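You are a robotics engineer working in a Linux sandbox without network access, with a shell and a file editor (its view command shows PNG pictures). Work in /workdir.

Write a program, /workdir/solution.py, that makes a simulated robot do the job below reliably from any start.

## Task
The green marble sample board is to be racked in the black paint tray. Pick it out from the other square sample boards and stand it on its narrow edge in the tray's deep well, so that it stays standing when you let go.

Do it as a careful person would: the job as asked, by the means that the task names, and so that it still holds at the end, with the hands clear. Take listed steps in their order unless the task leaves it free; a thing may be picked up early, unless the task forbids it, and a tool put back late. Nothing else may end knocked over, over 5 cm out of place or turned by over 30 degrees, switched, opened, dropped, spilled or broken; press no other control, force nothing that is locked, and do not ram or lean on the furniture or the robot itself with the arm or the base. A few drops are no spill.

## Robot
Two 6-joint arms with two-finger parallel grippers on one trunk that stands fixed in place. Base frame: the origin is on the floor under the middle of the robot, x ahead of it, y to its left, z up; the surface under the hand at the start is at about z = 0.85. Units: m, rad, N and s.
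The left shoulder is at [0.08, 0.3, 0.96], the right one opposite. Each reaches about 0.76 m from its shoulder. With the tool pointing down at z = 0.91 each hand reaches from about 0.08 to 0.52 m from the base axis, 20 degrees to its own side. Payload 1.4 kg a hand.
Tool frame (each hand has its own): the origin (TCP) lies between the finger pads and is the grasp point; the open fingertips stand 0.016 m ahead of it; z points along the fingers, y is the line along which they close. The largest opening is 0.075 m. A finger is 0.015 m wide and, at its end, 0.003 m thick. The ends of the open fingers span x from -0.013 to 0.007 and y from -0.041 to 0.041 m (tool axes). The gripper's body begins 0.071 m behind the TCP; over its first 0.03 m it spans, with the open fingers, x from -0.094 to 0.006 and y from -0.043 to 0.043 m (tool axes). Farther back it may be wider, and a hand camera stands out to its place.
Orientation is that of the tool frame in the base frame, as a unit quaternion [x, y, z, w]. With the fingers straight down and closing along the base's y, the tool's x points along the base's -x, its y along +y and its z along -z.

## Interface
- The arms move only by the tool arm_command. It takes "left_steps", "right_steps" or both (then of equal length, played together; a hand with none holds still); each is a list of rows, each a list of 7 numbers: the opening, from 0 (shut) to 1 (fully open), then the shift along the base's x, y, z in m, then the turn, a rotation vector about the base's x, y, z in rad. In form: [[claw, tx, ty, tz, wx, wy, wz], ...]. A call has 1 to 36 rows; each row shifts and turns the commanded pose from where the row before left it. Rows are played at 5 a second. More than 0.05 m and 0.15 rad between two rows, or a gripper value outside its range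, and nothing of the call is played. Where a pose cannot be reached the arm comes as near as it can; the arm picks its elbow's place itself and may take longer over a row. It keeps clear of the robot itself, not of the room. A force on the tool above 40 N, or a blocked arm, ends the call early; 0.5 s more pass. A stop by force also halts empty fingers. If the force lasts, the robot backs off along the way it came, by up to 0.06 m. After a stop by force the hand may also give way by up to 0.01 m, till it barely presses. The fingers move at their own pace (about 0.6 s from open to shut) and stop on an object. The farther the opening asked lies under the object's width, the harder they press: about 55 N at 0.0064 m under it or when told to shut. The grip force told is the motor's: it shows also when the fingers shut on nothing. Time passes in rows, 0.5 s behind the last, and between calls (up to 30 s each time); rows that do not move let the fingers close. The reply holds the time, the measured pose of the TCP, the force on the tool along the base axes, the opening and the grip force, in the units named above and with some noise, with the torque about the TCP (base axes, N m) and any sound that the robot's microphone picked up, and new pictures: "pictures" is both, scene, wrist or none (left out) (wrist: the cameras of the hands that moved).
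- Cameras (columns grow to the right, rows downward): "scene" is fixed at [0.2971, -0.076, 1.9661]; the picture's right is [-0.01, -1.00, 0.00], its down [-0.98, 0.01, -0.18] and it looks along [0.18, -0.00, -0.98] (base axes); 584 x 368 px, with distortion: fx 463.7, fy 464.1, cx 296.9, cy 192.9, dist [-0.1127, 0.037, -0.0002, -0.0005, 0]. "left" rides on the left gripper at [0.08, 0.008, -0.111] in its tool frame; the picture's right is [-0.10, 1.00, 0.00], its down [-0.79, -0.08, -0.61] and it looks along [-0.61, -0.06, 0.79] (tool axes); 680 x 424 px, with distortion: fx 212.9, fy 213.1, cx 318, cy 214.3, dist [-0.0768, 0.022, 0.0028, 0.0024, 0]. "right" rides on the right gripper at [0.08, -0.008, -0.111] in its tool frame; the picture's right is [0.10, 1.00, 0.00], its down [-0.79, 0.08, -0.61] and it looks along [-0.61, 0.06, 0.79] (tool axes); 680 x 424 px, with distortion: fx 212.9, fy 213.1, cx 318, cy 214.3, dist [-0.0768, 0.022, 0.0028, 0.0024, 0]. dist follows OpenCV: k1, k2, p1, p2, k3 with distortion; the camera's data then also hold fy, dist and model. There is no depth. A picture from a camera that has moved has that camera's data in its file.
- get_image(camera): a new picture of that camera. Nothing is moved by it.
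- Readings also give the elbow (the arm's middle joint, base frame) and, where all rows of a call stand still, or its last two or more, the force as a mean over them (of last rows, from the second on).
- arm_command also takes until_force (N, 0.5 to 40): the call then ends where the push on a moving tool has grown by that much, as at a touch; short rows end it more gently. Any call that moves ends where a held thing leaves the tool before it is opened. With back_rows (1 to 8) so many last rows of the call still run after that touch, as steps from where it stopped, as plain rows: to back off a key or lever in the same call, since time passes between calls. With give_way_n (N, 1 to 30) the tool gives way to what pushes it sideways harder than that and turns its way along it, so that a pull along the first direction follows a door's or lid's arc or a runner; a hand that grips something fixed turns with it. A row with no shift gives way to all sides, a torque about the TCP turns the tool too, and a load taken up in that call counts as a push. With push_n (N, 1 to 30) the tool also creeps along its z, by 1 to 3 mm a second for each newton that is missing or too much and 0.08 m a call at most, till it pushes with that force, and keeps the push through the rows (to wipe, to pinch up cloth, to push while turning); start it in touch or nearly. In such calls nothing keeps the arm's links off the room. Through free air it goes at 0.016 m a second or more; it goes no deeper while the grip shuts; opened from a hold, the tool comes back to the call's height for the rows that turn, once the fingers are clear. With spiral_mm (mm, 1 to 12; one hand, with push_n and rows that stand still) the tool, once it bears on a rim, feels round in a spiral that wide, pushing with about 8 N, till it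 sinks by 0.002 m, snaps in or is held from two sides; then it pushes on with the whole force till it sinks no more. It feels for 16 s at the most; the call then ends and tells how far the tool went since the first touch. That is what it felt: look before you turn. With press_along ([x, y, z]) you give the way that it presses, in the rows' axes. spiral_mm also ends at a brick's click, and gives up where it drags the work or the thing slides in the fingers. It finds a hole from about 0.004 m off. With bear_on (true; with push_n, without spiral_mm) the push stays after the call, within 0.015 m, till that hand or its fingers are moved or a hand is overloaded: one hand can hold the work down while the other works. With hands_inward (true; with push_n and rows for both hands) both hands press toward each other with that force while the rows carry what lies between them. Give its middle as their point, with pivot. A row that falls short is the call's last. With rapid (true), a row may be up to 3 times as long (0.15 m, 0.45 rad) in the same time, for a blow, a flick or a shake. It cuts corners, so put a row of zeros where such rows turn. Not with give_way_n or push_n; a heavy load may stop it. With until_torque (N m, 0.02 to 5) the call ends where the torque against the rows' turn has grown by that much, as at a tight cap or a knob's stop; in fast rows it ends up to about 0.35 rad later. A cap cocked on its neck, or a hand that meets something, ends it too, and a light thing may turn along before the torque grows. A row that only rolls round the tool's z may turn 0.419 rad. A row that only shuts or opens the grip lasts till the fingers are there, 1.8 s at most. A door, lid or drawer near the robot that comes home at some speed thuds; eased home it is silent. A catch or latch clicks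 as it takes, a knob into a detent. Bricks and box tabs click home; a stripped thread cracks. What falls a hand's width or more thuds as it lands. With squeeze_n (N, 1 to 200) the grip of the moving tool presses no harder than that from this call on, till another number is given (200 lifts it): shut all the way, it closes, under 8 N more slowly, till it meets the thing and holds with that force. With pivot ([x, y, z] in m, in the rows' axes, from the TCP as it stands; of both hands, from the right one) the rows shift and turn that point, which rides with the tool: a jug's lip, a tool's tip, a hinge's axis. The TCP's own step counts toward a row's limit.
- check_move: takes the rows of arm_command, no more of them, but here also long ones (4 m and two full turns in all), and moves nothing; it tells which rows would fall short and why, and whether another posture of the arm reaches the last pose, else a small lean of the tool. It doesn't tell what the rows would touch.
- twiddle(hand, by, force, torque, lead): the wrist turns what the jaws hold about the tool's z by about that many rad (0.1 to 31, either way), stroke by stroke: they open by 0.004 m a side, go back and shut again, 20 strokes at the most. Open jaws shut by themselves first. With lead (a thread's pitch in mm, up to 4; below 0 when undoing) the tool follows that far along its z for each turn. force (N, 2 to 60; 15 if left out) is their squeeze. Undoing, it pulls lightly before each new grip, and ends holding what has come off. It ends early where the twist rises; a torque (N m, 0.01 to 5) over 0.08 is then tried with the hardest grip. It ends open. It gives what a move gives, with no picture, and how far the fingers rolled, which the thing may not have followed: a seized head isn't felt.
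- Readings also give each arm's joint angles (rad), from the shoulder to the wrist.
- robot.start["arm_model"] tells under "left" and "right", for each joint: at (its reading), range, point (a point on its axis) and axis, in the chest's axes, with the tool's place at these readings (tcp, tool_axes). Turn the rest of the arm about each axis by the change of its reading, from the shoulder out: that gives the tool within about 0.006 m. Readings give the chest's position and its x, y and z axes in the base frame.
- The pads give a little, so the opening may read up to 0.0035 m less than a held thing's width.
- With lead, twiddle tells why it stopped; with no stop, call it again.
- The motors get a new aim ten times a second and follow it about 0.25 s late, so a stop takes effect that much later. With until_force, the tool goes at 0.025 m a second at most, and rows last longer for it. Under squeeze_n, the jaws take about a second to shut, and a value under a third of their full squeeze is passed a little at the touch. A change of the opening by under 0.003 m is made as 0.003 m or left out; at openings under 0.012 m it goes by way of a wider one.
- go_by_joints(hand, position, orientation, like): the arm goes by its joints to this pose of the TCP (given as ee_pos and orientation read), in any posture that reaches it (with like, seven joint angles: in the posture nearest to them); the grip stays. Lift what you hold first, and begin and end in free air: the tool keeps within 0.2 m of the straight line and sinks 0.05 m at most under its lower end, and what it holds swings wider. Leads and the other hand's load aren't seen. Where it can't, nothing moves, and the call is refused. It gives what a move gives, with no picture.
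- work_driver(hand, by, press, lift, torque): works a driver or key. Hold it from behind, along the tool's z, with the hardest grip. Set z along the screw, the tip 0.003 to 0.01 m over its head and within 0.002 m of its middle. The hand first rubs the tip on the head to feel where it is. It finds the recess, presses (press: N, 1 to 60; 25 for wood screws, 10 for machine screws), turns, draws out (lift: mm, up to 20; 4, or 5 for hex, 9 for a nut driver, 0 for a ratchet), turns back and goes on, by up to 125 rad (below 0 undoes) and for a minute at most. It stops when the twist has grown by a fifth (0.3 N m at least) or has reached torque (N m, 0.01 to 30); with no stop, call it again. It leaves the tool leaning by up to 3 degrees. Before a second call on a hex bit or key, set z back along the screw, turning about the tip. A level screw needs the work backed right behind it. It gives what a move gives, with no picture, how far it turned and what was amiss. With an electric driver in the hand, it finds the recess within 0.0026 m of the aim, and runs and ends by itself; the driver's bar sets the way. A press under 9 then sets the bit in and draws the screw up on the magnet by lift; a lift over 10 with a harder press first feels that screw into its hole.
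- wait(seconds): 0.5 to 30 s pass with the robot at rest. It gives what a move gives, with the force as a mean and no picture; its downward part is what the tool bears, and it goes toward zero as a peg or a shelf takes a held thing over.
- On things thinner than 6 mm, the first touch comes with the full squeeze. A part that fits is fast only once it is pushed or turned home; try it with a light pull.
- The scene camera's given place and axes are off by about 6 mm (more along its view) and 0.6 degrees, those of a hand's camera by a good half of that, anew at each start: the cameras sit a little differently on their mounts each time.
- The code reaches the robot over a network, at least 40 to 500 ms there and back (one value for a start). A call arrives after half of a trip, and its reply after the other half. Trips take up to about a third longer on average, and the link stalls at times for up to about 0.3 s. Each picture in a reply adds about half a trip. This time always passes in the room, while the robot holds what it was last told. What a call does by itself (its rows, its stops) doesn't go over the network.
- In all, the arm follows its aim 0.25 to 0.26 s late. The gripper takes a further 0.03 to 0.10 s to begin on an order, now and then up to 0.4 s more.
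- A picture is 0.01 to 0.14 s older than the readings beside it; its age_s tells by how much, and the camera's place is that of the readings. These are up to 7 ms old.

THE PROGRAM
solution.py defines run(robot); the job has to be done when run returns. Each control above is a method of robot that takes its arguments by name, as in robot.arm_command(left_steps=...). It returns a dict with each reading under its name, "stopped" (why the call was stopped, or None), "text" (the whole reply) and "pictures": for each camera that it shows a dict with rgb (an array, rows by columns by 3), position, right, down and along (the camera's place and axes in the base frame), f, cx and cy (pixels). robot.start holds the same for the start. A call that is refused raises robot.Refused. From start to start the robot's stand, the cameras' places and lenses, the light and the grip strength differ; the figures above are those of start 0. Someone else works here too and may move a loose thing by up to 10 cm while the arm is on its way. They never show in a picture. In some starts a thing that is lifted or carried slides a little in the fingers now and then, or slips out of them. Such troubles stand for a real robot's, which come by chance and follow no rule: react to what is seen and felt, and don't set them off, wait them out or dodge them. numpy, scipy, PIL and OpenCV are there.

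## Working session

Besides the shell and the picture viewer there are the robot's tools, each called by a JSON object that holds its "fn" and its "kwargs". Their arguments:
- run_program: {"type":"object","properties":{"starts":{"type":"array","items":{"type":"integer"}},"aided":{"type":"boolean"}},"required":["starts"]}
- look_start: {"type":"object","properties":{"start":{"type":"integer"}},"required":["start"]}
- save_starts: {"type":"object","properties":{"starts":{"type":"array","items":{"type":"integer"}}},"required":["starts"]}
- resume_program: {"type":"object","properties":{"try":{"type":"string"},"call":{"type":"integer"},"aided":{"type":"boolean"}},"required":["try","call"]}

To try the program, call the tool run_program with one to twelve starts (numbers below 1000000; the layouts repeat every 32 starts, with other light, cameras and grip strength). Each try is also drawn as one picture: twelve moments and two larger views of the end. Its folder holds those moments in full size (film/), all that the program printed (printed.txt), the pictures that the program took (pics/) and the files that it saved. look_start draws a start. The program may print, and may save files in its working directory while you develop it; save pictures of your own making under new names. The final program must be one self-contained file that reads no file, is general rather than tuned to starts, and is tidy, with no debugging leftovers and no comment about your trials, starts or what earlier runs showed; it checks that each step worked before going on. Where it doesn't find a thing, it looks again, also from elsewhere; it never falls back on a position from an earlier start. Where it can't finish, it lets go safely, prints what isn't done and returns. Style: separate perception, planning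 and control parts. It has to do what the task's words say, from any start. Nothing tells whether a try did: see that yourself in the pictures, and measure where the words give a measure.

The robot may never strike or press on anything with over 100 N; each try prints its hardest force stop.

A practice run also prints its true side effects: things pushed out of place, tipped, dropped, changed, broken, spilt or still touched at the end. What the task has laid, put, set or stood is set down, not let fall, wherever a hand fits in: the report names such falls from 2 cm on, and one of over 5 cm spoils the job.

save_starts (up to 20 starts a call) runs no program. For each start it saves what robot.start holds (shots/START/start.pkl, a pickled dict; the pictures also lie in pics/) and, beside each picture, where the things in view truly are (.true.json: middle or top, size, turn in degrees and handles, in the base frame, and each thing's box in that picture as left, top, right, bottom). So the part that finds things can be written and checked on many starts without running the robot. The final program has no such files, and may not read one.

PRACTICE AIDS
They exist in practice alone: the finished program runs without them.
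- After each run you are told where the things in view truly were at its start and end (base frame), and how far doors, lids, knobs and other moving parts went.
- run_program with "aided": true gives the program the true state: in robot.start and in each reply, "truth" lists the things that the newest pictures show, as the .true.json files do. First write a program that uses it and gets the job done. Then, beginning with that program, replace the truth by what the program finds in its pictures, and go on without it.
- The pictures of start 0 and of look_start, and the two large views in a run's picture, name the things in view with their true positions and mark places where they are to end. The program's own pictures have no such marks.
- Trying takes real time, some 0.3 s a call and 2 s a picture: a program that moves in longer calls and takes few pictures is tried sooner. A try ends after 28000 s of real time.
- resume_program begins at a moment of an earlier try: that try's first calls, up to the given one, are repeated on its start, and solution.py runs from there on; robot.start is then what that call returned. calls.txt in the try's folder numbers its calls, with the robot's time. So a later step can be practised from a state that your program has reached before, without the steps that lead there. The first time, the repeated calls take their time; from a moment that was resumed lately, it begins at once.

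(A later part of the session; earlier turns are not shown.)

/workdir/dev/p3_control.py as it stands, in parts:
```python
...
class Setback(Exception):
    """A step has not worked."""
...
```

```bash
cd /workdir/dev; wc p3_control.py; head -c 29000 p3_control.py
```

```text
  522  2285 22297 p3_control.py
# ======================================================================================
# Control
# ======================================================================================

ATTEMPTS = 6
LONGEST_CALL = 36


class Setback(Exception):
    """A step has not worked."""


class Link:
    """The robot and its latest reply."""

    def __init__(self, robot):
        self.robot, self.reading = robot, robot.start

    def play(self, side, rows, **options):
        """Play rows of one hand; False where the arm could not reach them all."""
        for first in range(0, len(rows), LONGEST_CALL):
            steps = {side + "_steps": rows[first:first + LONGEST_CALL]}
            try:
                self.reading = self.robot.arm_command(**steps, **options)
            except self.robot.Refused as refusal:
                raise Setback(f"a move was refused ({refusal})") from refusal
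            if self.reading["stopped"]:
                raise Setback(f"a move was {self.reading['stopped']}")
            if any("out of reach" in key for key in self.reading):
                return False
        return True

    def view(self, camera):
        return View(self.robot.get_image(camera=camera)["pictures"][camera])


class Hand:
    """One hand.  Its moves are reckoned from the measured pose, which takes up the arm's sag."""

    def __init__(self, link, side):
        self.link, self.side = link, side
        self.arm = Kinematics(link.reading, side)
        self.claw = 1.0

    @property
    def pose(self):
        turn = Rotation.from_quat(self.link.reading[self.side + "_orientation"]).as_rotvec()
        return pose(self.link.reading[self.side + "_ee_pos"], turn)

    @property
    def opening(self):
        return self.link.reading[self.side + "_gripper_width"]

    @property
    def holds_board(self):
        return self.claw == 0 and abs(self.opening - THICKNESS) < 0.006

    def is_at(self, target, reach, angle):
        shift, turn = difference(self.pose, target)
        return length(shift) < reach and length(turn) < angle

    def follow(self, waypoints, pace=0.025, **options):
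        """Move through the waypoints with at most `pace` metres in a row."""
        rows = []
        for start, end in zip([self.pose, *waypoints], waypoints):
            shift, turn = difference(start, end)
            count = int(max(length(shift), length(turn) / 5) / pace) + 1
            rows += [[self.claw, *(shift / count).tolist(), *(turn / count).tolist()]] * count
        return self.link.play(self.side, rows, **options)

    def settle(self, target, pace=0.01, moves=3):
        """Move to a pose and make good what the joints' friction leaves over."""
        for _ in range(moves):
            if self.is_at(target, 0.0015, 0.012) or not self.follow([target], pace):
                return

    def steer(self, aim, look, reach, angle):
        """Move to where aim() says, look, and go on until the hand is seen to be there."""
        for _ in range(4):
            self.settle(aim())
            look()
            if self.is_at(aim(), reach, angle):
                return

    def travel(self, target, bench):
        """Take the empty hand to a pose, above the things on the bench if they are known."""
        if self.is_at(target, 0.01, 0.1):
            return
        path = joint_path(self.arm, self.pose, target)
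        if bench is not None:
            path = made_clear(self.arm, bench, path, hand_skin(self.opening), with_board=True)
        self.follow([*path, target], 0.03)
        if not self.is_at(target, 0.04, 0.2):
            raise Setback("the arm did not get to its place")

    def back_out(self, distance):
        self.follow([self.pose @ pose([0, 0, -distance])], 0.012)

    def set_opening(self, *openings):
        claws = [opening / FULL_OPENING for opening in openings]
        self.claw = claws[-1]
        self.link.play(self.side, [[claw, 0, 0, 0, 0, 0, 0] for claw in claws])

    def open_by_degrees(self, opening):
        """Let go so slowly that the board comes to rest while the fingers still guide it."""
        gaps = (0.003, 0.003, 0.003, 0.007, 0.007, 0.012, 0.012, 0.02, 0.035)
        self.set_opening(*(THICKNESS + gap for gap in gaps), opening)

    def view(self):
        """The picture of this hand's camera, with the gripper left out."""
        view = self.link.view(self.side)
        view.hide_gripper(self.pose, self.opening)
        return view


class Scene:
    """What is known of the bench, and the looks that keep it up to date.

    The arm's readings drift against the room by centimetres and degrees, so the bench is
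    kept twice: `overhead` as found from afar, `bench` as the working hand last saw it."""

    def __init__(self, link, hands):
        self.link, self.hands = link, hands
        self.overhead = None
        self.bench = None
        self.drift = np.zeros(3), np.zeros(3)
        self.grasp = None
        self.has_fallen = False
        self.tray_home = None

    def overhead_view(self):
        view = self.link.view("scene")
        for hand in self.hands:
            view.hide(place(hand.pose, hand_skin(hand.opening)), 4)
        return view

    def survey(self):
        """Find the tray and the board, with the hands' cameras too if need be; True if found."""
        view = self.overhead_view()
        known = self.overhead or Bench(find_table(view), None, None)
        tray = board = None
        for look, spread in [(lambda: view, LEVEL), *((hand.view, ROUGHLY) for hand in self.hands)]:
            view = look()
            if tray is None:
                tray = find_tray(view, spread, known.tray)
            if board is None and tray is not None and known.board is not None:
                board = find_standing_board(view, tray)
            if board is None:
                board = find_lying_board(view, spread, known.table, self.has_fallen)
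            if tray is not None and board is not None:
                self.overhead = Bench(known.table, tray, board, known.others)
                return True
        return False

    def look_for_changes(self, with_board):
        """Take in what has been moved meanwhile, as far as the arms leave it in view."""
        view, known = self.overhead_view(), self.overhead
        tray = find_tray(view, LEVEL, known.tray)
        board = find_lying_board(view, LEVEL, known.table, self.has_fallen) if with_board else None
        if tray is not None:
            known.tray = tray
        if board is not None:
            known.board = board

    def note_fall(self):
        self.grasp, self.has_fallen = None, True
        if self.tray_home is None:
            self.tray_home = self.overhead.tray

    def tray_is_astray(self):
        """Whether the falling board has shoved the tray from its place."""
        return (self.tray_home is not None
                and length(difference(self.overhead.tray, self.tray_home)[0]) > 0.03)

    def at_board(self):
        """The bench as the hand is likely to find it at the board."""
        board = self.overhead.board
        return self.overhead.aligned(board, advanced(board, *self.drift))

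    def at_well(self):
        """The bench as the hand is likely to find it at the well: only the height's drift holds."""
        return self.overhead.aligned(np.eye(4), pose(self.drift[0] * UP))

    def align_with_board(self, board):
        self.drift = difference(self.overhead.board, board)
        self.bench = self.at_board()

    def see_board(self, hand, spreads, supports=None):
        view = hand.view()
        board = locate(view, board_outline, self.bench.board, spreads, 40)
        if board is None:
            raise Setback("the hand's camera did not find the green board")
        self.align_with_board(board)
        if supports:
            supports.add_view(view, board, self.bench.table)
            self.overhead.others = [self.overhead.board @ frame for frame in supports.frames]
            self.bench = self.at_board()

    def see_fallen_board(self, hand):
        """How the board lies is seen from the hand, where it lies from overhead."""
        board = locate_fallen(hand.view(), self.bench.board, self.bench.table)
        if board is None:
            raise Setback("the hand's camera did not find the fallen board")
        guess = rested(self.overhead.table @ inverse(self.bench.table) @ board)
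        found = locate(self.overhead_view(), board_outline, guess, (2 * LEVEL,), 50)
        self.overhead.board = guess if found is None else found
        self.align_with_board(board)

    def see_grasp(self, hand):
        """Check that the board is held, and how; gives the view without it and the gripper."""
        if not hand.holds_board:
            raise Setback("the board is not in the fingers")
        view, tool = self.link.view(hand.side), hand.pose
        board = locate(view, board_outline, tool @ inverse(self.grasp), (IN_HAND, 2 * IN_HAND), 40)
        if board is None:
            raise Setback("the board was not seen in the fingers")
        self.grasp = inverse(board) @ tool
        view.hide_gripper(tool, hand.opening)
        view.hide(place(board, box_corners(BOARD_HALF)))
        return view

    def see_tray(self, view, spreads):
        """Align the bench with the tray in a view of the hand's camera; True if it was found."""
        tray = locate(view, tray_outline, self.bench.tray, spreads, 50)
        if tray is not None:
            self.bench = self.bench.aligned(self.bench.tray, tray)
        return tray is not None

    def held_in_tray(self, hand):
        """The pose of the held board in the tray's frame."""
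        return inverse(self.bench.tray) @ hand.pose @ inverse(self.grasp)


class Job:
    """The steps of the job, each checked before the next begins."""

    def __init__(self, robot):
        link = Link(robot)
        self.hands = [Hand(link, side) for side in ("left", "right")]
        self.scene = Scene(link, self.hands)
        self.hand = None
        self.taken_at = None

    @property
    def is_carrying(self):
        return self.scene.grasp is not None and self.hand.holds_board

    def attempt(self, number):
        """Do the job from whatever state an earlier attempt has left."""
        scene = self.scene
        if not self.is_carrying:
            self.withdraw()
            self.look_over_bench()
            if is_racked(inverse(scene.overhead.tray) @ scene.overhead.board):
                return
            self.grip(self.approach())
            self.lift()
        least_back = min(0.03 * number, 0.09)
        self.carry(least_back)
        if scene.tray_is_astray():
            self.push_tray_home()
            self.carry(least_back)
        self.release(self.lower())
        self.confirm()

    def give_up(self):
        """Leave the board lying and the hands clear, as far as that can be done."""
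        for step in (self.put_back, self.withdraw):
            try:
                step()
            except Setback as setback:
                print(f"While letting go, {setback}.")

    # The steps

    def withdraw(self):
        """Let go of whatever the fingers touch and draw them clear of it."""
        if self.scene.grasp is not None:
            self.scene.note_fall()
        for hand in [self.hand] if self.hand else self.hands:
            if hand.claw == 0 and hand.opening > THICKNESS / 2:
                hand.open_by_degrees(FULL_OPENING)
            hand.back_out(0.09)

    def look_over_bench(self):
        """Find the things, from another place if need be, and choose the hand nearer the tray."""
        for number in range(len(LOOKOUTS)):
            for hand in self.hands:
                hand.travel(plan_lookout(hand.arm, number), self.scene.overhead)
            if self.scene.survey():
                break
        else:
            raise Setback("the tray or the green board was not found")
        tray = self.scene.overhead.tray[:3, 3]
        self.hand, idle = sorted(self.hands, key=lambda hand: length(hand.arm.shoulder - tray))
        idle.travel(plan_lookout(idle.arm, 0), self.scene.overhead)

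    def choose_pick(self, bench, near=None):
        pick = plan_pick(self.hand.arm, bench, self.scene.at_well().tray, near)
        if pick is None:
            raise Setback("no edge of the green board can be gripped")
        return pick

    def choose_stand(self, tray):
        """How to stand the board; if the well is out of reach with this grip, it goes back."""
        leans = np.radians([0, 5, -5, 10, -10])
        stands, merit = best_stands(self.hand.arm, tray, self.scene.grasp[None], leans)
        if not np.isfinite(merit[0]):
            self.put_back()
            raise Setback("the well is out of reach with this grip")
        return stands[0]

    def go_to_board(self):
        """Bring the hand's camera before the board; gives the pick that seems likely from afar."""
        hand, scene = self.hand, self.scene
        hand.set_opening(PICK_OPENING)
        for _ in range(3):
            bench = scene.overhead
            before = bench.board
            pick = self.choose_pick(Bench(bench.table, bench.tray, before))
            hand.travel(plan_board_look(hand.arm, bench, pick, 0.09), bench)
            scene.look_for_changes(with_board=True)
            if length(difference(before, bench.board)[0]) < 0.015:
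                break
        scene.bench = scene.at_board()
        return pick

    def pick_of_fallen(self):
        """A pick on the fallen board; if it offers none, it is drawn to the table's edge."""
        hand, scene = self.hand, self.scene
        scene.see_fallen_board(hand)
        pick = plan_pick(hand.arm, scene.bench, scene.at_well().tray)
        if pick is not None and pick.depth > LEAST_DEPTH + 0.005:
            return pick
        self.draw_to_edge()
        raise Setback("the fallen board had to be drawn to the table's edge first")

    def draw_to_edge(self):
        hand, scene = self.hand, self.scene
        path = plan_drag(hand.arm, scene.overhead)
        if path is None:
            raise Setback("the fallen board can be neither gripped nor drawn to the edge")
        inward = scene.overhead.table[:3, 0]
        hand.set_opening(DRAG_OPENING)
        hand.travel(shifted(path[0], 0.08 * UP - 0.11 * inward), scene.bench)
        scene.see_board(hand, (ROUGHLY, 1.5 * ROUGHLY))
        path = shifted(path, scene.drift[0])
        hand.settle(shifted(path[0], 0.06 * UP), moves=2)
        for waypoint in path:
            hand.follow([waypoint], 0.008)
        hand.follow([shifted(hand.pose, 0.06 * UP + 0.015 * inward)], 0.012)

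    def approach(self):
        """Look at the board and under it from ever closer, and choose the pick."""
        hand, scene = self.hand, self.scene
        pick = self.go_to_board()
        if scene.has_fallen:
            supports, pick = None, self.pick_of_fallen()
        else:
            supports = Supports()
            scene.see_board(hand, (ROUGHLY, 1.5 * ROUGHLY), supports)
        for _ in range(3):
            above = plan_board_look(hand.arm, scene.bench, pick, 0.07)
            low = plan_board_look(hand.arm, scene.bench, pick, 0.025)
            if not hand.is_at(above, 0.06, 0.6):
                hand.travel(above, scene.bench)
            hand.follow([above, low], 0.015)
            scene.see_board(hand, (CLOSELY, ROUGHLY), supports)
            pick = self.choose_pick(scene.bench, pick)
            if hand.is_at(scene.bench.board @ pick.short_by(STAND_OFF), 0.09, 1.0):
                return pick
        raise Setback("no way to grip the green board held good on a closer look")

    def grip(self, pick):
        hand, scene = self.hand, self.scene

        def look():
            scene.see_board(hand, (CLOSELY, ROUGHLY))

        def short_by(gap):
            return scene.bench.board @ pick.short_by(gap)

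        hand.follow([shifted(short_by(STAND_OFF), 0.02 * UP), short_by(0.025)], 0.012)
        look()
        hand.steer(lambda: short_by(0.008), look, 0.003, 0.03)
        if not hand.is_at(short_by(0.008), 0.007, 0.07):
            raise Setback("the fingers could not be brought into line with the board")
        hand.settle(scene.bench.board @ pick.grasp, 0.006, moves=2)
        look()
        grasp = inverse(scene.bench.board) @ hand.pose
        if grip_depth(grasp) < LEAST_DEPTH - 0.004:
            raise Setback("the fingers did not get far enough round the board")
        open_at = hand.pose
        hand.set_opening(0, 0)
        if not hand.holds_board:
            raise Setback("the fingers did not close on the board")
        scene.grasp, self.taken_at = pinched(grasp), (open_at, hand.pose)

    def lift(self):
        """Raise the board; the first move goes farther, as the arm sags under the load."""
        hand = self.hand
        target = shifted(hand.pose, HEADROOM * UP)
        hand.follow([shifted(target, CLEARANCE * UP)], 0.012)
        hand.settle(target, moves=1)
        self.scene.see_grasp(hand)

    def carry_along(self, path):
        """Take the board along a path in parts, so that the changing sag is made good."""
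        hand, scene = self.hand, self.scene
        skin = np.vstack([hand_skin(THICKNESS), board_skin(scene.grasp)])
        path = made_clear(hand.arm, scene.bench, path, skin, with_board=False)
        for part in np.array_split(path, 3):
            hand.follow(list(part))

    def carry(self, least_back):
        """Bring the board upright to where the hand's camera sees the well, and find it there."""
        hand, scene = self.hand, self.scene
        for _ in range(3):
            scene.look_for_changes(with_board=False)
            scene.bench = scene.at_well()
            stand = self.choose_stand(scene.bench.tray)
            target = plan_tray_look(hand.arm, scene.bench.tray, stand, scene.grasp, least_back)
            if hand.is_at(target, 0.04, 0.3):
                break
            self.carry_along(carry_path(hand.pose, target, scene.grasp))
        view = scene.see_grasp(hand)
        if not scene.see_tray(view, (ROUGHLY, 1.5 * ROUGHLY)):
            elsewhere = find_tray(view, ROUGHLY, scene.overhead.tray)
            if elsewhere is not None:
                scene.overhead.tray = elsewhere
            raise Setback("the tray is not where it was last seen")

    def look_at_well(self):
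        hand, scene = self.hand, self.scene
        found = scene.see_tray(scene.see_grasp(hand), (CLOSELY, ROUGHLY))
        if not found and foot_height(scene.held_in_tray(hand)) > 0.025:
            raise Setback("the hand's camera lost sight of the tray")

    def above(self, stand, rise):
        """The tool's pose that holds the board this far above a stand."""
        return self.scene.bench.tray @ shifted(stand, rise * UP) @ self.scene.grasp

    def enter_well(self):
        """Bring the board to just above the well's floor; gives the stand that is aimed at."""
        hand, scene = self.hand, self.scene
        stand = self.choose_stand(scene.bench.tray)
        hover = plan_hover(hand.arm, scene.bench.tray, stand, scene.grasp)
        hand.follow([hover, self.above(stand, 0.055)], 0.012)
        self.look_at_well()
        hand.steer(lambda: self.above(stand, 0.015), self.look_at_well, 0.006, 0.045)
        return stand

    def push_tray_home(self):
        """Push the tray back to where it stood, with the board against the well's wall."""
        hand, scene = self.hand, self.scene
        start = self.above(self.enter_well(), 0.015)
        way, stroke = plan_shove(scene.overhead.tray, scene.tray_home)
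        hand.settle(shifted(start, stroke), 0.008, moves=2)
        hand.follow([shifted(start, way)], 0.012)
        scene.overhead.tray = shifted(scene.overhead.tray, way)

    def lower(self):
        """Set the board on the well's floor; gives the stand that was aimed at."""
        hand, scene = self.hand, self.scene
        stand = self.enter_well()
        for rise in (-0.012, -0.003, -0.003):
            hand.follow([self.above(stand, rise)], 0.004)
            self.look_at_well()
            board = scene.held_in_tray(hand)
            if foot_height(board) < 0.005 and will_stand(board):
                break
        if foot_height(board) > 0.01 or not will_stand(board):
            raise Setback("the board did not come down upright on the well's floor")
        return stand

    def release(self, stand):
        hand, scene = self.hand, self.scene
        away = plan_tray_look(hand.arm, scene.bench.tray, stand, scene.grasp, 0.1)
        scene.bench.board = hand.pose @ inverse(scene.grasp)
        hand.open_by_degrees(FULL_OPENING)
        scene.grasp, scene.has_fallen = None, False
        hand.back_out(0.05)
        hand.follow([away], 0.012)

    def confirm(self):
        """See, with the hand clear, that the board stands in the well by itself."""
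        scene = self.scene
        view = self.hand.view()
        board = locate(view, board_outline, scene.bench.board, (CLOSELY, ROUGHLY), 50)
        if board is not None:
            view.hide(place(board, box_corners(BOARD_HALF)))
            scene.see_tray(view, (CLOSELY, ROUGHLY))
        if board is None or not is_racked(inverse(scene.bench.tray) @ board):
            raise Setback("the board was not seen standing in the well")

    def put_back(self):
        """Lay the held board down where it was taken from."""
        hand, scene = self.hand, self.scene
        if not self.is_carrying:
            return
        open_at, shut_at = self.taken_at
        scene.bench = scene.at_well()
        self.carry_along(carry_path(shut_at, hand.pose, scene.grasp)[::-1])
        hand.settle(shifted(shut_at, 0.015 * UP))
        hand.follow([shifted(shut_at, -0.01 * UP)], 0.004)
        hand.open_by_degrees(PICK_OPENING)
        scene.grasp = None
        hand.settle(open_at, 0.004)


def run(robot):
    job = Job(robot)
    for number in range(ATTEMPTS):
        try:
            job.attempt(number)
        except Setback as setback:
            print(f"Attempt {number + 1}: {setback}.")
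        else:
            print("Done: the green board stands on its edge in the tray's well.")
            return
    job.give_up()
    print("Not done: the green board has not been stood in the tray's well.")
```

```bash
cd /workdir; ls runs | tail -30; ls runs/034_start290; cat runs/034_start290/log.txt | cut -c1-220 | head -150
```

```text
029_start139
029_start55
029_start71
030_start230
030_start231
030_start232
030_start233
030_start234
030_start235
030_start236
030_start237
031_start201
031_start203
031_start210
031_start211
032_start230
032_start232
033_start0
034_start256
034_start257
034_start258
034_start263
034_start264
034_start265
034_start270
034_start289
034_start290
034_start296
034_start321
034_start328
calls.txt
film
film.png
log.txt
pics
printed.txt
solution.py
      T green [0.46, 0.25, 0.895] -90.0 0 [0.886, 0.904]
      T paint [0.55, -0.15, 0.882] -90.0 0 [0.85, 0.915]
      T white [0.49, 0.25, 0.877] -75.0 0 [0.868, 0.886]
      T black [0.5, 0.25, 0.859] -90.0 0 [0.85, 0.868]
== withdraw
  #1 t2.3 l n8 cmd[-1 -1 90][0. 0. 0.] p[0.305  0.2984 0.9702] w0.075 g0.0 F[-0.5, 0.5, -2.9] 
  #2 t4.6 r n8 cmd[ 0 -1 90][0. 0. 0.] p[ 0.3045 -0.3007  0.9702] w0.075 g0.0 F[-0.4, 0.4, -1.6] 
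== look_over_bench
  #3 t7.0 l n8 cmd[-25 122  20][-0.3 -0.3  0.7] p[0.2804 0.4219 0.9924] w0.075 g0.0 F[-1.4, -0.8, -1.9] 
  #4 t9.4 r n8 cmd[ -25 -119   20][-0.5 -0.6  0.2] p[ 0.2771 -0.4213  0.9918] w0.075 g0.0 F[-0.2, 1.1, -2.7] 
  #5 get_image {'camera': 'scene'}
    scene tray [ 563 -146  850]r[0.  0.  0.2]
    scene board [462 249 895]r[0.  0.  0.7]
    racked False [-99 395  45] [ 0.  0. 90.]
== approach
== go_to_board
  #6 t11.6 r n1 cmd[0 0 0][0. 0. 0.] p[ 0.2775 -0.4213  0.9931] w0.06 g0.0 F[-1.0, -0.4, -2.3] 
    pick ('[-41 -44  10]r[-96.5  45.  -35.2]', np.float64(0.03799999999999999))
  #7 t22.9 r n36 cmd[ 75 608   2][-32.3 -41.   98.7] p[0.3559 0.1867 0.9995] w0.06 g0.0 F[-0.3, 1.2, 1.0] 
  #8 t24.1 r n2 cmd[-19  17   0][ 0.2 -1.4  2.2] p[0.338  0.2047 0.9986] w0.06 g0.1 F[-0.4, -6.4, -1.4] 
  #9 get_image {'camera': 'scene'}
    scene tray [ 563 -146  850]r[0.  0.  0.3]
    scene board [462 249 895]r[0.  0.  0.6]
  #10 get_image {'camera': 'right'}
    fit board s0.02 share0.97 n118 e7 moved[6 0 1]r[-0.8  0.8 -0.1]
    board [468 249 896]r[-0.8  0.8  0.5] tips [[-104, -36, 118], [-134, -41, 66]] sup ['[ 28  -1 -18]r[-0.   0.  15.6]', '[ 38   2 -36]r[-0.  -0.   2.3]']
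  #11 t27.7 r n5 cmd[  1   0 -66][  2.5 -16.2  -0.9] p[0.3401 0.2053 0.9378] w0.06 g0.0 F[0.1, 4.1, 1.5] 
  #12 get_image {'camera': 'right'}
    fit board s0.006 share0.95 n154 e9 moved[0 3 0]r[-0.  -0.  -0.5]
    board [468 252 896]r[-0.8  0.8 -0. ] tips [[-106, -41, 64], [-121, -42, 6]] sup ['[ 28  -1 -18]r[ 0.   0.  15.6]', '[ 39   2 -36]r[-0.   0.   0.7]']
    pick ('[-50 -56  12]r[-96.5  45.  -35.2]', np.float64(0.028999999999999984))
== grip
  #13 t36.1 r n12 cmd[ 23  -8 -28][-0.7 -0.1 28.3] p[0.3581 0.1954 0.9023] w0.06 g0.1 F[-2.0, -4.3, 1.9] 
  #14 get_image {'camera': 'right'}
    fit board s0.006 share0.95 n142 e8 moved[ 2  3 -2]r[ 0.5 -0.2  0.1]
    board [470 256 894]r[-0.4  0.6  0.1] tips [[-97, -42, 31], [-107, -54, -27]] sup 
  #15 t38.2 r n3 cmd[25  4  5][1.9 0.5 0.5] p[0.3838 0.201  0.9097] w0.06 g0.0 F[-2.2, -4.4, 1.6] 
  #16 t39.1 r n1 cmd[-1 -1 -3][-0.6  0.3 -0.1] p[0.3836 0.2007 0.9081] w0.06 g0.1 F[-1.9, -2.8, 1.8] 
  #17 t40.1 r n1 cmd[-1 -1 -1][-0.3  0.  -0. ] p[0.3829 0.2008 0.9083] w0.06 g0.0 F[-0.7, -2.3, 1.1] 
  #18 get_image {'camera': 'right'}
    fit board s0.006 share0.95 n148 e8 moved[-1  1  0]r[ 0.1 -0.1 -0.1]
    board [469 256 894]r[-0.3  0.5 -0.1] tips [[-70, -39, 38], [-81, -48, -20]] sup 
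  #19 t42.7 r n6 cmd[35  0 -1][-0.2 -0.  -0.3] p[0.4168 0.1996 0.9085] w0.06 g0.2 F[-1.1, -1.4, 0.8] 
  #20 t43.7 r n1 cmd[ 1  1 -2][-0.3 -0.1  0.1] p[0.4181 0.2014 0.9062] w0.06 g0.0 F[-4.3, -6.5, 1.9] 
  #21 get_image {'camera': 'right'}
    fit board s0.006 share0.82 n101 e7 moved[ 0 -3  0]r[-0.3  0.1 -0.4]
    board [469 254 895]r[-0.6  0.6 -0.5] tips [[-35, -36, 36], [-46, -45, -23]] sup 
  #22 t45.9 r n2 cmd[0 0 0][0. 0. 0.] p[0.4219 0.2062 0.9238] w0.0179 g50.6 F[-0.7, -0.6, 0.6] 
      T green [0.465, 0.255, 0.912] -90.0 10 [0.886, 0.938]
== lift
  #23 t48.0 r n7 cmd[ 0  0 72][0. 0. 0.] p[0.4171 0.1967 0.9474] w0.0179 g50.7 F[0.0, -1.0, -4.5] 
      T green [0.46, 0.246, 0.925] -89.0 17 [0.886, 0.964]
  #24 t49.3 r n3 cmd[ 5  9 18][ 6.7 -3.3 -0.4] p[0.4202 0.2028 0.9574] w0.0179 g50.5 F[-3.2, -6.4, -2.9] 
      T green [0.462, 0.253, 0.938] -89.0 14 [0.904, 0.972]
  #25 get_image {'camera': 'right'}
    fit board s0.012 share0.90 n54 e4 moved[0 2 1]r[-0.1 -0.5 -0.9]
    grasp [-50 -56  -1]r[-84.1  38.4 -37.6] depth 0.0323 board [470 256 940]r[-9.7 10.8 -1.4]
== carry
  #26 get_image {'camera': 'scene'}
    scene tray [ 563 -146  850]r[0.  0.  0.2]
    stand [ 0 96 79]r[ 69.3  69.3 -69.3]
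  #27 t53.1 r n8 cmd[  51 -127   25][ 0. -0.  0.] p[0.4715 0.0791 0.9708] w0.0179 g51.4 F[4.5, 5.5, -3.0] 
      T green [0.516, 0.131, 0.951] -89.0 16 [0.914, 0.988]
  #28 t56.2 r n12 cmd[ 32 -96 101][ 13.7  29.2 -42.7] p[ 0.5013 -0.0115  1.0956] w0.0179 g51.3 F[-6.6, -6.7, -8.9] 
      T green [0.558, 0.005, 1.055] -130.0 43 [0.99, 1.119]
  #29 t58.4 r n12 cmd[  5 -38 -11][ 43.5  16.  -52.7] p[ 0.5069 -0.0556  1.0946] w0.0179 g51.1 F[-0.2, 0.5, -1.8]  right hand out of reach, approached as far as the arm can
      T green [0.558, -0.047, 1.044] -156.0 68 [0.968, 1.12]
  #30 get_image {'camera': 'scene'}
    scene tray [ 560 -145  850]r[0.  0.  0.5]
    stand [ 0 96 79]r[ 69.3  69.3 -69.3]
  #31 t61.5 r n7 cmd[-2  1  0][ 0. -0.  0.] p[ 0.5048 -0.0563  1.0805] w0.0179 g51.2 F[5.1, 3.7, -0.2] 
      T green [0.554, -0.051, 1.025] -156.0 68 [0.947, 1.104]
  #32 t63.5 r n6 cmd[ 1  6 15][ 12.6  -1.8 -10.1] p[ 0.5041 -0.0515  1.1013] w0.0179 g51.0 F[1.2, 1.3, -2.0] 
      T green [0.558, -0.044, 1.054] -167.0 78 [0.976, 1.132]
  #33 t64.7 r n6 cmd[-1  3 -6][ 12.6   2.6 -12.7] p[ 0.5057 -0.049   1.0943] w0.0179 g51.3 F[3.1, 2.7, -2.2]  right hand out of reach, approached as far as the arm can
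      T green [0.558, -0.04, 1.046] -169.0 81 [0.968, 1.123]
  #34 get_image {'camera': 'scene'}
      T green [0.557, -0.04, 1.042] -169.0 81 [0.965, 1.119]
    scene tray [ 562 -146  850]r[0.  0.  0.2]
    stand [ 0 96 79]r[ 69.3  69.3 -69.3]
  #35 get_image {'camera': 'right'}
      T green [0.557, -0.04, 1.042] -169.0 81 [0.965, 1.118]
    fit board s0.012 share1.00 n60 e4 moved[10  2  0]r[ 0.1  0.3 -1. ]
    grasp [-59 -59  -1]r[-84.3  37.4 -37. ] depth 0.0261 board [ 564  -48 1036]r[ 54.1  67.2 -65.1]
    fit tray_ s0.02 share1.00 n69 e2 moved[ -9 -14  -3]r[-0.8  0.7 -0.1]
    fit tray_ s0.03 share1.00 n69 e2 moved[ -9 -14  -3]r[-0.8  0.8 -0.1]
    tray False [ 562 -146  850]r[0.  0.  0.2] board in tray [  3  98 186] tilts [-80.5  -0.9   9.5] foot 0.1053
    scene tray None
!! setback the tray is not where it was last seen
== carry
  #36 get_image {'camera': 'scene'}
    scene tray [ 562 -146  850]r[0.  0.  0.2]
    stand [ 0 96 79]r[ 69.3  69.3 -69.3]
  #37 get_image {'camera': 'right'}
    fit board s0.012 share1.00 n60 e4 moved[0 0 0]r[-0.  -0.  -0.1]
    grasp [-59 -59  -1]r[-84.4  37.3 -36.9] depth 0.0259 board [ 565  -48 1035]r[ 54.1  67.3 -65.2]
    fit tray_ s0.02 share1.00 n69 e2 moved[ -8 -13  -3]r[-0.9  0.7 -0.1]
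    fit tray_ s0.03 share1.00 n69 e2 moved[ -8 -14  -3]r[-0.9  0.8 -0.1]
    tray False [ 562 -146  850]r[0.  0.  0.2] board in tray [  3  98 186] tilts [-80.5  -1.    9.5] foot 0.1048
    scene tray None
!! setback the tray is not where it was last seen
== carry
  #38 get_image {'camera': 'scene'}
      T green [0.557, -0.041, 1.042] -169.0 81 [0.965, 1.118]
    scene tray [ 562 -146  850]r[0.  0.  0.2]
    stand [ 0 96 79]r[ 69.3  69.3 -69.3]
  #39 t72.2 r n7 cmd[-35  -1   0][0. 0. 0.] p[ 0.4717 -0.053   1.0908] w0.0179 g51.0 F[9.4, 8.6, 5.5] 
      T green [0.523, -0.047, 1.037] -169.0 81 [0.961, 1.114]
  #40 t74.2 r n6 cmd[-29   3   4][ 4.3 -0.2 -5. ] p[ 0.445  -0.0473  1.0947] w0.0179 g50.9 F[4.6, 2.7, -0.1] 
      T green [0.496, -0.043, 1.043] -174.0 85 [0.965, 1.12]
  #41 t76.1 r n6 cmd[-2 -2  0][ 5.6  0.1 -5.9] p[ 0.4395 -0.0488  1.0952] w0.0179 g50.7 F[2.0, 1.8, -2.6] 
      T green [0.491, -0.045, 1.043] 180.0 90 [0.965, 1.121]
  #42 get_image {'camera': 'scene'}
    scene tray [ 561 -146  850]r[0.  0.  0.3]
    stand [ 0 96 79]r[ 69.3  69.3 -69.3]
  #43 get_image {'camera': 'right'}
      T green [0.491, -0.045, 1.043] 180.0 90 [0.966, 1.121]
    fit board s0.012 share1.00 n60 e4 moved[-2  0  0]r[0.  0.2 0.2]
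    grasp [-57 -59  -1]r[-84.2  37.3 -37.2] depth 0.0274 board [ 499  -51 1038]r[ 69.1  68.4 -69.4]
    fit tray_ s0.02 share1.00 n95 e3 moved[ -7 -12  -3]r[-0.8  1.1  0. ]
    tray True [ 554 -158  847]r[-0.8  1.1  0.3] board in tray [-58 105 192] tilts [-88.5   1.5  -0.2] foot 0.1108
== lower
== enter_well
    stand [ 0 96 79]r[ 69.3  69.3 -69.3]
  #44 t80.2 r n9 cmd[ 59  -9 -57][-0.2  1.5  0.5] p[ 0.4962 -0.0601  1.0354] w0.0179 g51.7 F[6.4, 5.0, 1.1] 
      T green [0.546, -0.056, 0.982] 179.0 90 [0.906, 1.057]
  #45 get_image {'camera': 'right'}
      T green [0.546, -0.056, 0.981] 179.0 90 [0.906, 1.057]
    fit board s0.012 share1.00 n60 e4 moved[0 0 0]r[-0.  -0.1 -0.1]
    grasp [-58 -59  -1]r[-84.3  37.3 -37.1] depth 0.0270 board [554 -62 976]r[ 68.3  69.5 -71.2]
    fit tray_ s0.006 share1.00 n88 e3 moved[0 0 1]r[ 0.1 -0.1 -0.1]
    tray True [ 554 -157  848]r[-0.8  1.   0.2] board in tray [ -2  93 129] tilts [-89.5  -0.5   0.1] foot 0.0496
  #46 t82.5 r n4 cmd[  1   2 -36][ 0.1 -0.5  0.8] p[ 0.4962 -0.0602  1.0004] w0.0179 g51.1 F[6.9, 6.8, 1.9] 
      T green [0.546, -0.056, 0.947] -180.0 90 [0.871, 1.023]
  #47 t83.5 r n1 cmd[ 1  2 -1][-0.1 -0.2  0.1] p[ 0.4966 -0.0591  0.9985] w0.0179 g50.7 F[-1.1, -0.4, -4.0] 
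      T green [0.547, -0.055, 0.946] -180.0 90 [0.87, 1.022]
  #48 get_image {'camera': 'right'}
    fit board s0.012 share0.98 n59 e4 moved[0 1 0]r[ 0.  -0.1 -0.5]
    grasp [-58 -61  -1]r[-84.5  36.9 -36.6] depth 0.0270 board [556 -60 939]r[ 67.5  70.1 -70.5]
    fit tray_ s0.006 share1.00 n86 e3 moved[0 2 0]r[0.1 0.  0.1]
    tray True [ 554 -156  848]r[-0.7  1.   0.3] board in tray [ 0 94 93] tilts [-89.4  -0.5   0.2] foot 0.0129
  #49 t86.4 r n7 cmd[ -1   2 -26][ 0.2 -0.6 -0.3] p[ 0.4989 -0.0557  0.9834] w0.0179 g51.5 F[5.2, 4.6, 2.7] 
      T green [0.552, -0.054, 0.933] 180.0 91 [0.854, 1.011]
      T paint [0.552, -0.149, 0.882] -90.0 0 [0.85, 0.915]
  #50 get_image {'camera': 'right'}
    fit board s0.012 share0.98 n59 e4 moved[1 1 0]r[ 0.  -0.1 -0.5]
    grasp [-58 -62   0]r[-84.6  36.6 -36.2] depth 0.0261 board [561 -56 925]r[ 68.9  69.4 -69.2]
    fit tray_ s0.006 share1.00 n84 e3 moved[2 3 0]r[ 0.   0.  -0.1]
    tray True [ 556 -153  848]r[-0.7  1.   0.2] board in tray [ 3 96 79] tilts [-88.9   0.9  -0.5] foot -0.0013
== release
```

```bash
cd /workdir/dev; cat build.py devtail.py lib.py vis.py | head -200
```

```text
import sys,glob,os,re
d=os.path.dirname(os.path.abspath(__file__))
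src='\n\n'.join(open(f).read().rstrip('\n')+'\n' for f in sorted(glob.glob(d+'/p[0-9]_*.py')))
if 'final' not in sys.argv:
    steps=re.findall(r'\n    def (\w+)',src.split('# The steps')[1].split('\ndef run')[0])
    src+='\n_STEPS=%r\n'%[s for s in steps if s not in('choose_pick','choose_stand','carry_along','above','look_at_well')]+open(d+'/devtail.py').read()
    for a in sys.argv[1:]: src+='\n'+open(a).read()
open(d+'/../solution.py','w').write(src)
compile(src,'s','exec');print(len(src.splitlines()),'lines')


# ---- development harness ----
import sys as _sys, time as _time, traceback as _tb
np.set_printoptions(precision=4, suppress=True, linewidth=200)
_log = None
def L(*a): print(*a, file=_log); _log.flush()
def _d(T):
    if T is None: return 'None'
    return f"{np.round(T[:3,3]*1000).astype(int)}r{np.degrees(Rotation.from_matrix(T[:3,:3]).as_rotvec()).round(1)}"
class _Proxy:
    def __init__(s, r): s.r = r; s.start = r.start; s.Refused = r.Refused; s.last = {}; s.n = 0; s.truth(r.start)
    def truth(s, o):
        for t in o.get('truth', []) or []:
            v = (t['centre'], t['yaw'], t['tilt'], t['foot_top_z']); n = t['name'].split()[0]
            if s.last.get(n) != v: L('      T', n, *v)
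            s.last[n] = v
    def __getattr__(s, name):
        f = getattr(s.r, name)
        def g(**k):
            o = f(**k); s.n += 1
            if name == 'arm_command':
                side = 'right' if 'right_steps' in k else 'left'
                rows = np.array(k[side + '_steps'])
                L(f"  #{s.n} t{o['time']} {side[0]} n{len(rows)} cmd{np.round(rows[:,1:4].sum(0)*1000).astype(int)}{np.degrees(rows[:,4:].sum(0)).round(1)} p{np.array(o[side+'_ee_pos'])} w{o[side+'_gripper_width']} g{o[side+'_grip_force']} F{o[side+'_wrist_force']}", o['stopped'] or '', *[x for x in o if 'reach' in x])
            else: L(f"  #{s.n} {name} {k}")
            s.truth(o); return o
        return g
def _wrap(obj, name, after=None):
    f = getattr(obj, name) if not isinstance(obj, dict) else obj[name]
    def g(*a, **k):
        if after is None: L('==', name)
        r = f(*a, **k)
        if after: after(r, *a, **k)
        return r
    if isinstance(obj, dict): obj[name] = g
    else: setattr(obj, name, g)
_G = globals()
_wrap(_G, 'fit_pose', lambda r, v, m, g, s: L(f"    fit {m.__name__[:5]} s{s[0]} share{r.share:.2f} n{r.count} e{r.edges} moved{_d(inverse(g)@r.frame)}"))
_wrap(_G, 'find_tray', lambda r, *a: L('    scene tray', _d(r)))
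_wrap(_G, 'plan_pick', lambda r, *a: L('    pick', r and (_d(r.grasp), r.depth)))
def _sb(r, j, hand, *a):
    g = inverse(j.bench.board) @ hand.pose
    tips = place(g, np.array([[-0.003, s * hand.opening / 2, FINGERTIP] for s in (-1, 1)]))
    L('    board', _d(j.bench.board), 'tips', np.round(tips * 1000).astype(int).tolist(), 'sup', [_d(inverse(j.bench.board) @ o) for o in j.bench.others] if len(a) != 1 else '')
_wrap(Scene, 'see_board', _sb)
_wrap(Scene, 'see_fallen_board', _sb)
_H = []
def _sg(r, j, hand):
    _H[:] = [hand]; L('    grasp', _d(j.grasp), f'depth {grip_depth(j.grasp):.4f}', 'board', _d(hand.pose @ inverse(j.grasp)))
_wrap(Scene, 'see_grasp', _sg)
def _st(r, j, *a, **k):
    if j.grasp is None: return
    b = j.held_in_tray(_H[0])
    L('    tray', r, _d(j.bench.tray), 'board in tray', np.round(b[:3, 3] * 1000).astype(int), 'tilts', np.degrees(np.arcsin(b[2, :3])).round(1), f'foot {foot_height(b):.4f}')
_wrap(Scene, 'see_tray', _st)
_wrap(_G, 'find_lying_board', lambda r, *a: L('    scene board', _d(r)))
_wrap(_G, 'find_standing_board', lambda r, *a: L('    scene standing', _d(r)))
_wrap(_G, 'is_racked', lambda r, b: L('    racked', r, np.round(b[:3, 3] * 1000).astype(int), np.degrees(np.arcsin(np.clip(b[2, :3],-1,1))).round(1)))
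_wrap(Job, 'choose_stand', lambda r, *a: L('    stand', _d(r)))
for _n in _STEPS: _wrap(Job, _n)
_init = Setback.__init__
def _si(s, *a): L('!! setback', *a); _init(s, *a)
Setback.__init__ = _si
_run = run
def run(robot):
    global _log
    _log = open('log.txt', 'w')
    try:
        p = _Proxy(robot); _run(p)
        p.wait(seconds=1.5); p.get_image(camera='scene')
    except Exception: L(_tb.format_exc()); print(_tb.format_exc()[-600:])
import os,json,pickle,time,glob
from PIL import Image
_d=os.path.dirname(os.path.abspath(__file__))
for _f in sorted(glob.glob(_d+'/p[0-9]_*.py')): exec(compile(open(_f).read(),_f,'exec'))
np.set_printoptions(precision=3,suppress=True,linewidth=170)
def load(path):
    d=json.load(open(path.replace('.png','.json'))); d['rgb']=np.array(Image.open(path).convert('RGB')); return d
def yaw_of(T): return np.degrees(np.arctan2(T[1,0],T[0,0]))
def overlay(view,rgb,items,sc=2):
    im=cv2.resize(rgb,None,fx=sc,fy=sc,interpolation=cv2.INTER_CUBIC)
    m=cv2.resize(view.clear,None,fx=sc,fy=sc)<0.5
    im[m]=(im[m]*0.8+np.array([0,0,50])).astype(np.uint8)
    for model,T,col in items:
        if T is None: continue
        for u in view.project(place(T,model(view,T).points)):
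            if abs(u).max()<3000: cv2.circle(im,tuple(np.round(((u+0.5)*sc-0.5)*16).astype(int).tolist()),16,col,-1,cv2.LINE_AA,4)
    return im
def grid(ims,cols,path):
    h=max(i.shape[0] for i in ims);w=max(i.shape[1] for i in ims)
    W=np.zeros((h*((len(ims)+cols-1)//cols),w*cols,3),np.uint8)
    for j,i in enumerate(ims): W[(j//cols)*h:(j//cols)*h+i.shape[0],(j%cols)*w:(j%cols)*w+i.shape[1]]=i
    Image.fromarray(W).save(path)
_st=pickle.load(open(_d+'/../shots/0/start.pkl','rb'))
_p=_st['pictures']['right']
CAM=inverse(pose(_st['right_ee_pos'],Rotation.from_quat(_st['right_orientation']).as_rotvec()))@pose_from_axes(_p['position'],_p['right'],_p['down'],_p['along'])
import numpy as np, json, cv2
from PIL import Image
from scipy.spatial.transform import Rotation as Rot
def load(path):
    d=json.load(open(path.replace('.png','.json'))); d['rgb']=np.array(Image.open(path).convert('RGB')); return d
def proj(d,P):
    R=np.array([d['right'],d['down'],d['along']]);K=np.array([[d['f'],0,d['cx']],[0,d['fy'],d['cy']],[0,0,1]])
    X=(np.array(P,float)-d['position'])@R.T
    return cv2.projectPoints(X,np.zeros(3),np.zeros(3),K,np.array(d['dist'],float))[0][:,0]
def boxlines(c,size,R):
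    s=np.array(size)/2;out=[]
    for a in range(3):
        b,e=(a+1)%3,(a+2)%3
        for i in (-1,1):
            for j in (-1,1):
                P=np.zeros((20,3));P[:,a]=np.linspace(-s[a],s[a],20);P[:,b]=i*s[b];P[:,e]=j*s[e]
                out.append(P@R.T+c)
    return out
def draw(im,d,lines,col,sc=1):
    for L in lines:
        cv2.polylines(im,[np.round(((proj(d,L)+0.5)*sc-0.5)*16).astype(np.int32)],False,col,1,cv2.LINE_AA,4)
```

```bash
cd /workdir/dev; mkdir -p old6; cp p?_*.py old6/
python3 - <<'E'
s=open('p3_control.py').read()
s=s.replace("least_back = min(0.03 * number, 0.09)","least_back = min(0.05 * number, 0.1)")
s=s.replace('''raise Setback("the tray is not where it was last seen")''','''raise Setback("the hand's camera did not find the tray where it was last seen")''')
open('p3_control.py','w').write(s)
E
diff old6/p3_control.py p3_control.py; python3 build.py; awk 'length>100' p?_*.py
```

```text
258c258
<         least_back = min(0.03 * number, 0.09)
---
>         least_back = min(0.05 * number, 0.1)
431c431
<             raise Setback("the tray is not where it was last seen")
---
>             raise Setback("the hand's camera did not find the tray where it was last seen")
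1522 lines
```

{"fn": "run_program", "kwargs": {"starts": [290,322,354,329,334,361,366,386], "aided": true}}

```text
start 290: the program ran to its end; ended at 89 s after 49 calls; force stops 0; side effects: none; picture: runs/035_start290/film.png
truly, at the start (base frame, m): green marble sample middle [0.46, 0.25, 0.895], turned -90.0 degrees; paint tray middle [0.55, -0.15, 0.882], turned -90.0 degrees; white marble sample middle [0.49, 0.25, 0.877], turned -75.0 degrees; black marble sample middle [0.5, 0.25, 0.859], turned -90.0 degrees
truly, at the end (base frame, m): green marble sample middle [0.55, -0.051, 0.929], turned 180.0 degrees; paint tray middle [0.55, -0.15, 0.882], turned -90.0 degrees; white marble sample middle [0.49, 0.25, 0.877], turned -75.0 degrees; black marble sample middle [0.5, 0.25, 0.859], turned -90.0 degrees
Done: the green board stands on its edge in the tray's well.

start 322: the program ran to its end; ended at 94 s after 48 calls; force stops 0; side effects: none; picture: runs/035_start322/film.png
truly, at the start (base frame, m): green marble sample middle [0.46, 0.25, 0.895], turned -90.0 degrees; paint tray middle [0.55, -0.15, 0.882], turned -90.0 degrees; white marble sample middle [0.49, 0.25, 0.877], turned -75.0 degrees; black marble sample middle [0.5, 0.25, 0.859], turned -90.0 degrees
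truly, at the end (base frame, m): green marble sample middle [0.539, -0.051, 0.929], turned 180.0 degrees; paint tray middle [0.55, -0.15, 0.882], turned -90.0 degrees; white marble sample middle [0.49, 0.25, 0.877], turned -75.0 degrees; black marble sample middle [0.5, 0.25, 0.859], turned -90.0 degrees
Done: the green board stands on its edge in the tray's well.

start 354: the program ran to its end; ended at 83 s after 47 calls; force stops 0; side effects: none; picture: runs/035_start354/film.png
truly, at the start (base frame, m): green marble sample middle [0.46, 0.25, 0.895], turned -90.0 degrees; paint tray middle [0.55, -0.15, 0.882], turned -90.0 degrees; white marble sample middle [0.49, 0.25, 0.877], turned -75.0 degrees; black marble sample middle [0.5, 0.25, 0.859], turned -90.0 degrees
truly, at the end (base frame, m): green marble sample middle [0.55, -0.051, 0.929], turned -178.0 degrees; paint tray middle [0.55, -0.15, 0.882], turned -90.0 degrees; white marble sample middle [0.49, 0.25, 0.877], turned -75.0 degrees; black marble sample middle [0.5, 0.25, 0.859], turned -90.0 degrees
Done: the green board stands on its edge in the tray's well.

start 329: the program ran to its end; ended at 84 s after 43 calls; force stops 0; side effects: none; picture: runs/035_start329/film.png
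truly, at the start (base frame, m): green marble sample middle [0.46, 0.25, 0.895], turned -90.0 degrees; paint tray middle [0.55, -0.15, 0.882], turned -90.0 degrees; white marble sample middle [0.49, 0.25, 0.877], turned -75.0 degrees; black marble sample middle [0.5, 0.25, 0.859], turned -90.0 degrees
truly, at the end (base frame, m): green marble sample middle [0.552, -0.051, 0.929], turned 179.0 degrees; paint tray middle [0.554, -0.148, 0.882], turned -91.0 degrees; white marble sample middle [0.49, 0.25, 0.877], turned -75.0 degrees; black marble sample middle [0.5, 0.25, 0.859], turned -90.0 degrees
Done: the green board stands on its edge in the tray's well.

start 334: the program ran to its end; ended at 88 s after 56 calls; force stops 0; side effects: none; picture: runs/035_start334/film.png
truly, at the start (base frame, m): green marble sample middle [0.46, 0.25, 0.895], turned -90.0 degrees; paint tray middle [0.55, -0.15, 0.882], turned -90.0 degrees; white marble sample middle [0.49, 0.25, 0.877], turned -75.0 degrees; black marble sample middle [0.5, 0.25, 0.859], turned -90.0 degrees
truly, at the end (base frame, m): green marble sample middle [0.548, -0.049, 0.929], turned -180.0 degrees; paint tray middle [0.55, -0.15, 0.882], turned -90.0 degrees; white marble sample middle [0.49, 0.25, 0.877], turned -75.0 degrees; black marble sample middle [0.5, 0.25, 0.859], turned -90.0 degrees
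Done: the green board stands on its edge in the tray's well.

start 361: the program ran to its end; ended at 93 s after 57 calls; force stops 0; side effects: none; picture: runs/035_start361/film.png
truly, at the start (base frame, m): green marble sample middle [0.46, 0.25, 0.895], turned -90.0 degrees; paint tray middle [0.55, -0.15, 0.882], turned -90.0 degrees; white marble sample middle [0.49, 0.25, 0.877], turned -75.0 degrees; black marble sample middle [0.5, 0.25, 0.859], turned -90.0 degrees
truly, at the end (base frame, m): green marble sample middle [0.515, -0.055, 0.929], turned 179.0 degrees; paint tray middle [0.55, -0.15, 0.882], turned -90.0 degrees; white marble sample middle [0.49, 0.25, 0.877], turned -75.0 degrees; black marble sample middle [0.5, 0.25, 0.859], turned -90.0 degrees
Done: the green board stands on its edge in the tray's well.

start 366: the program ran to its end; ended at 112 s after 59 calls; force stops 0; side effects: none; picture: runs/035_start366/film.png
truly, at the start (base frame, m): green marble sample middle [0.46, 0.25, 0.895], turned -90.0 degrees; paint tray middle [0.55, -0.15, 0.882], turned -90.0 degrees; white marble sample middle [0.49, 0.25, 0.877], turned -75.0 degrees; black marble sample middle [0.5, 0.25, 0.859], turned -90.0 degrees
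truly, at the end (base frame, m): green marble sample middle [0.547, -0.051, 0.929], turned 179.0 degrees; paint tray middle [0.55, -0.15, 0.882], turned -90.0 degrees; white marble sample middle [0.491, 0.25, 0.877], turned -75.0 degrees; black marble sample middle [0.5, 0.25, 0.859], turned -90.0 degrees
Attempt 1: the hand's camera did not find the tray where it was last seen.
Done: the green board stands on its edge in the tray's well.

start 386: the program ran to its end; ended at 188 s after 100 calls; force stops 0; side effects: none; picture: runs/035_start386/film.png
truly, at the start (base frame, m): green marble sample middle [0.46, 0.25, 0.895], turned -90.0 degrees; paint tray middle [0.55, -0.15, 0.882], turned -90.0 degrees; white marble sample middle [0.49, 0.25, 0.877], turned -75.0 degrees; black marble sample middle [0.5, 0.25, 0.859], turned -90.0 degrees
truly, at the end (base frame, m): green marble sample middle [0.438, 0.309, 0.895], turned -51.0 degrees; paint tray middle [0.55, -0.15, 0.882], turned -90.0 degrees; white marble sample middle [0.49, 0.25, 0.877], turned -75.0 degrees; black marble sample middle [0.5, 0.25, 0.859], turned -90.0 degrees
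Attempt 1: the board was not seen in the fingers.
Attempt 2: the board was not seen in the fingers.
Attempt 3: the board was not seen in the fingers.
Attempt 4: the well is out of reach with this grip.
Attempt 5: no edge of the green board can be gripped.
Attempt 6: no edge of the green board can be gripped.
Not done: the green board has not been stood in the tray's well.
```

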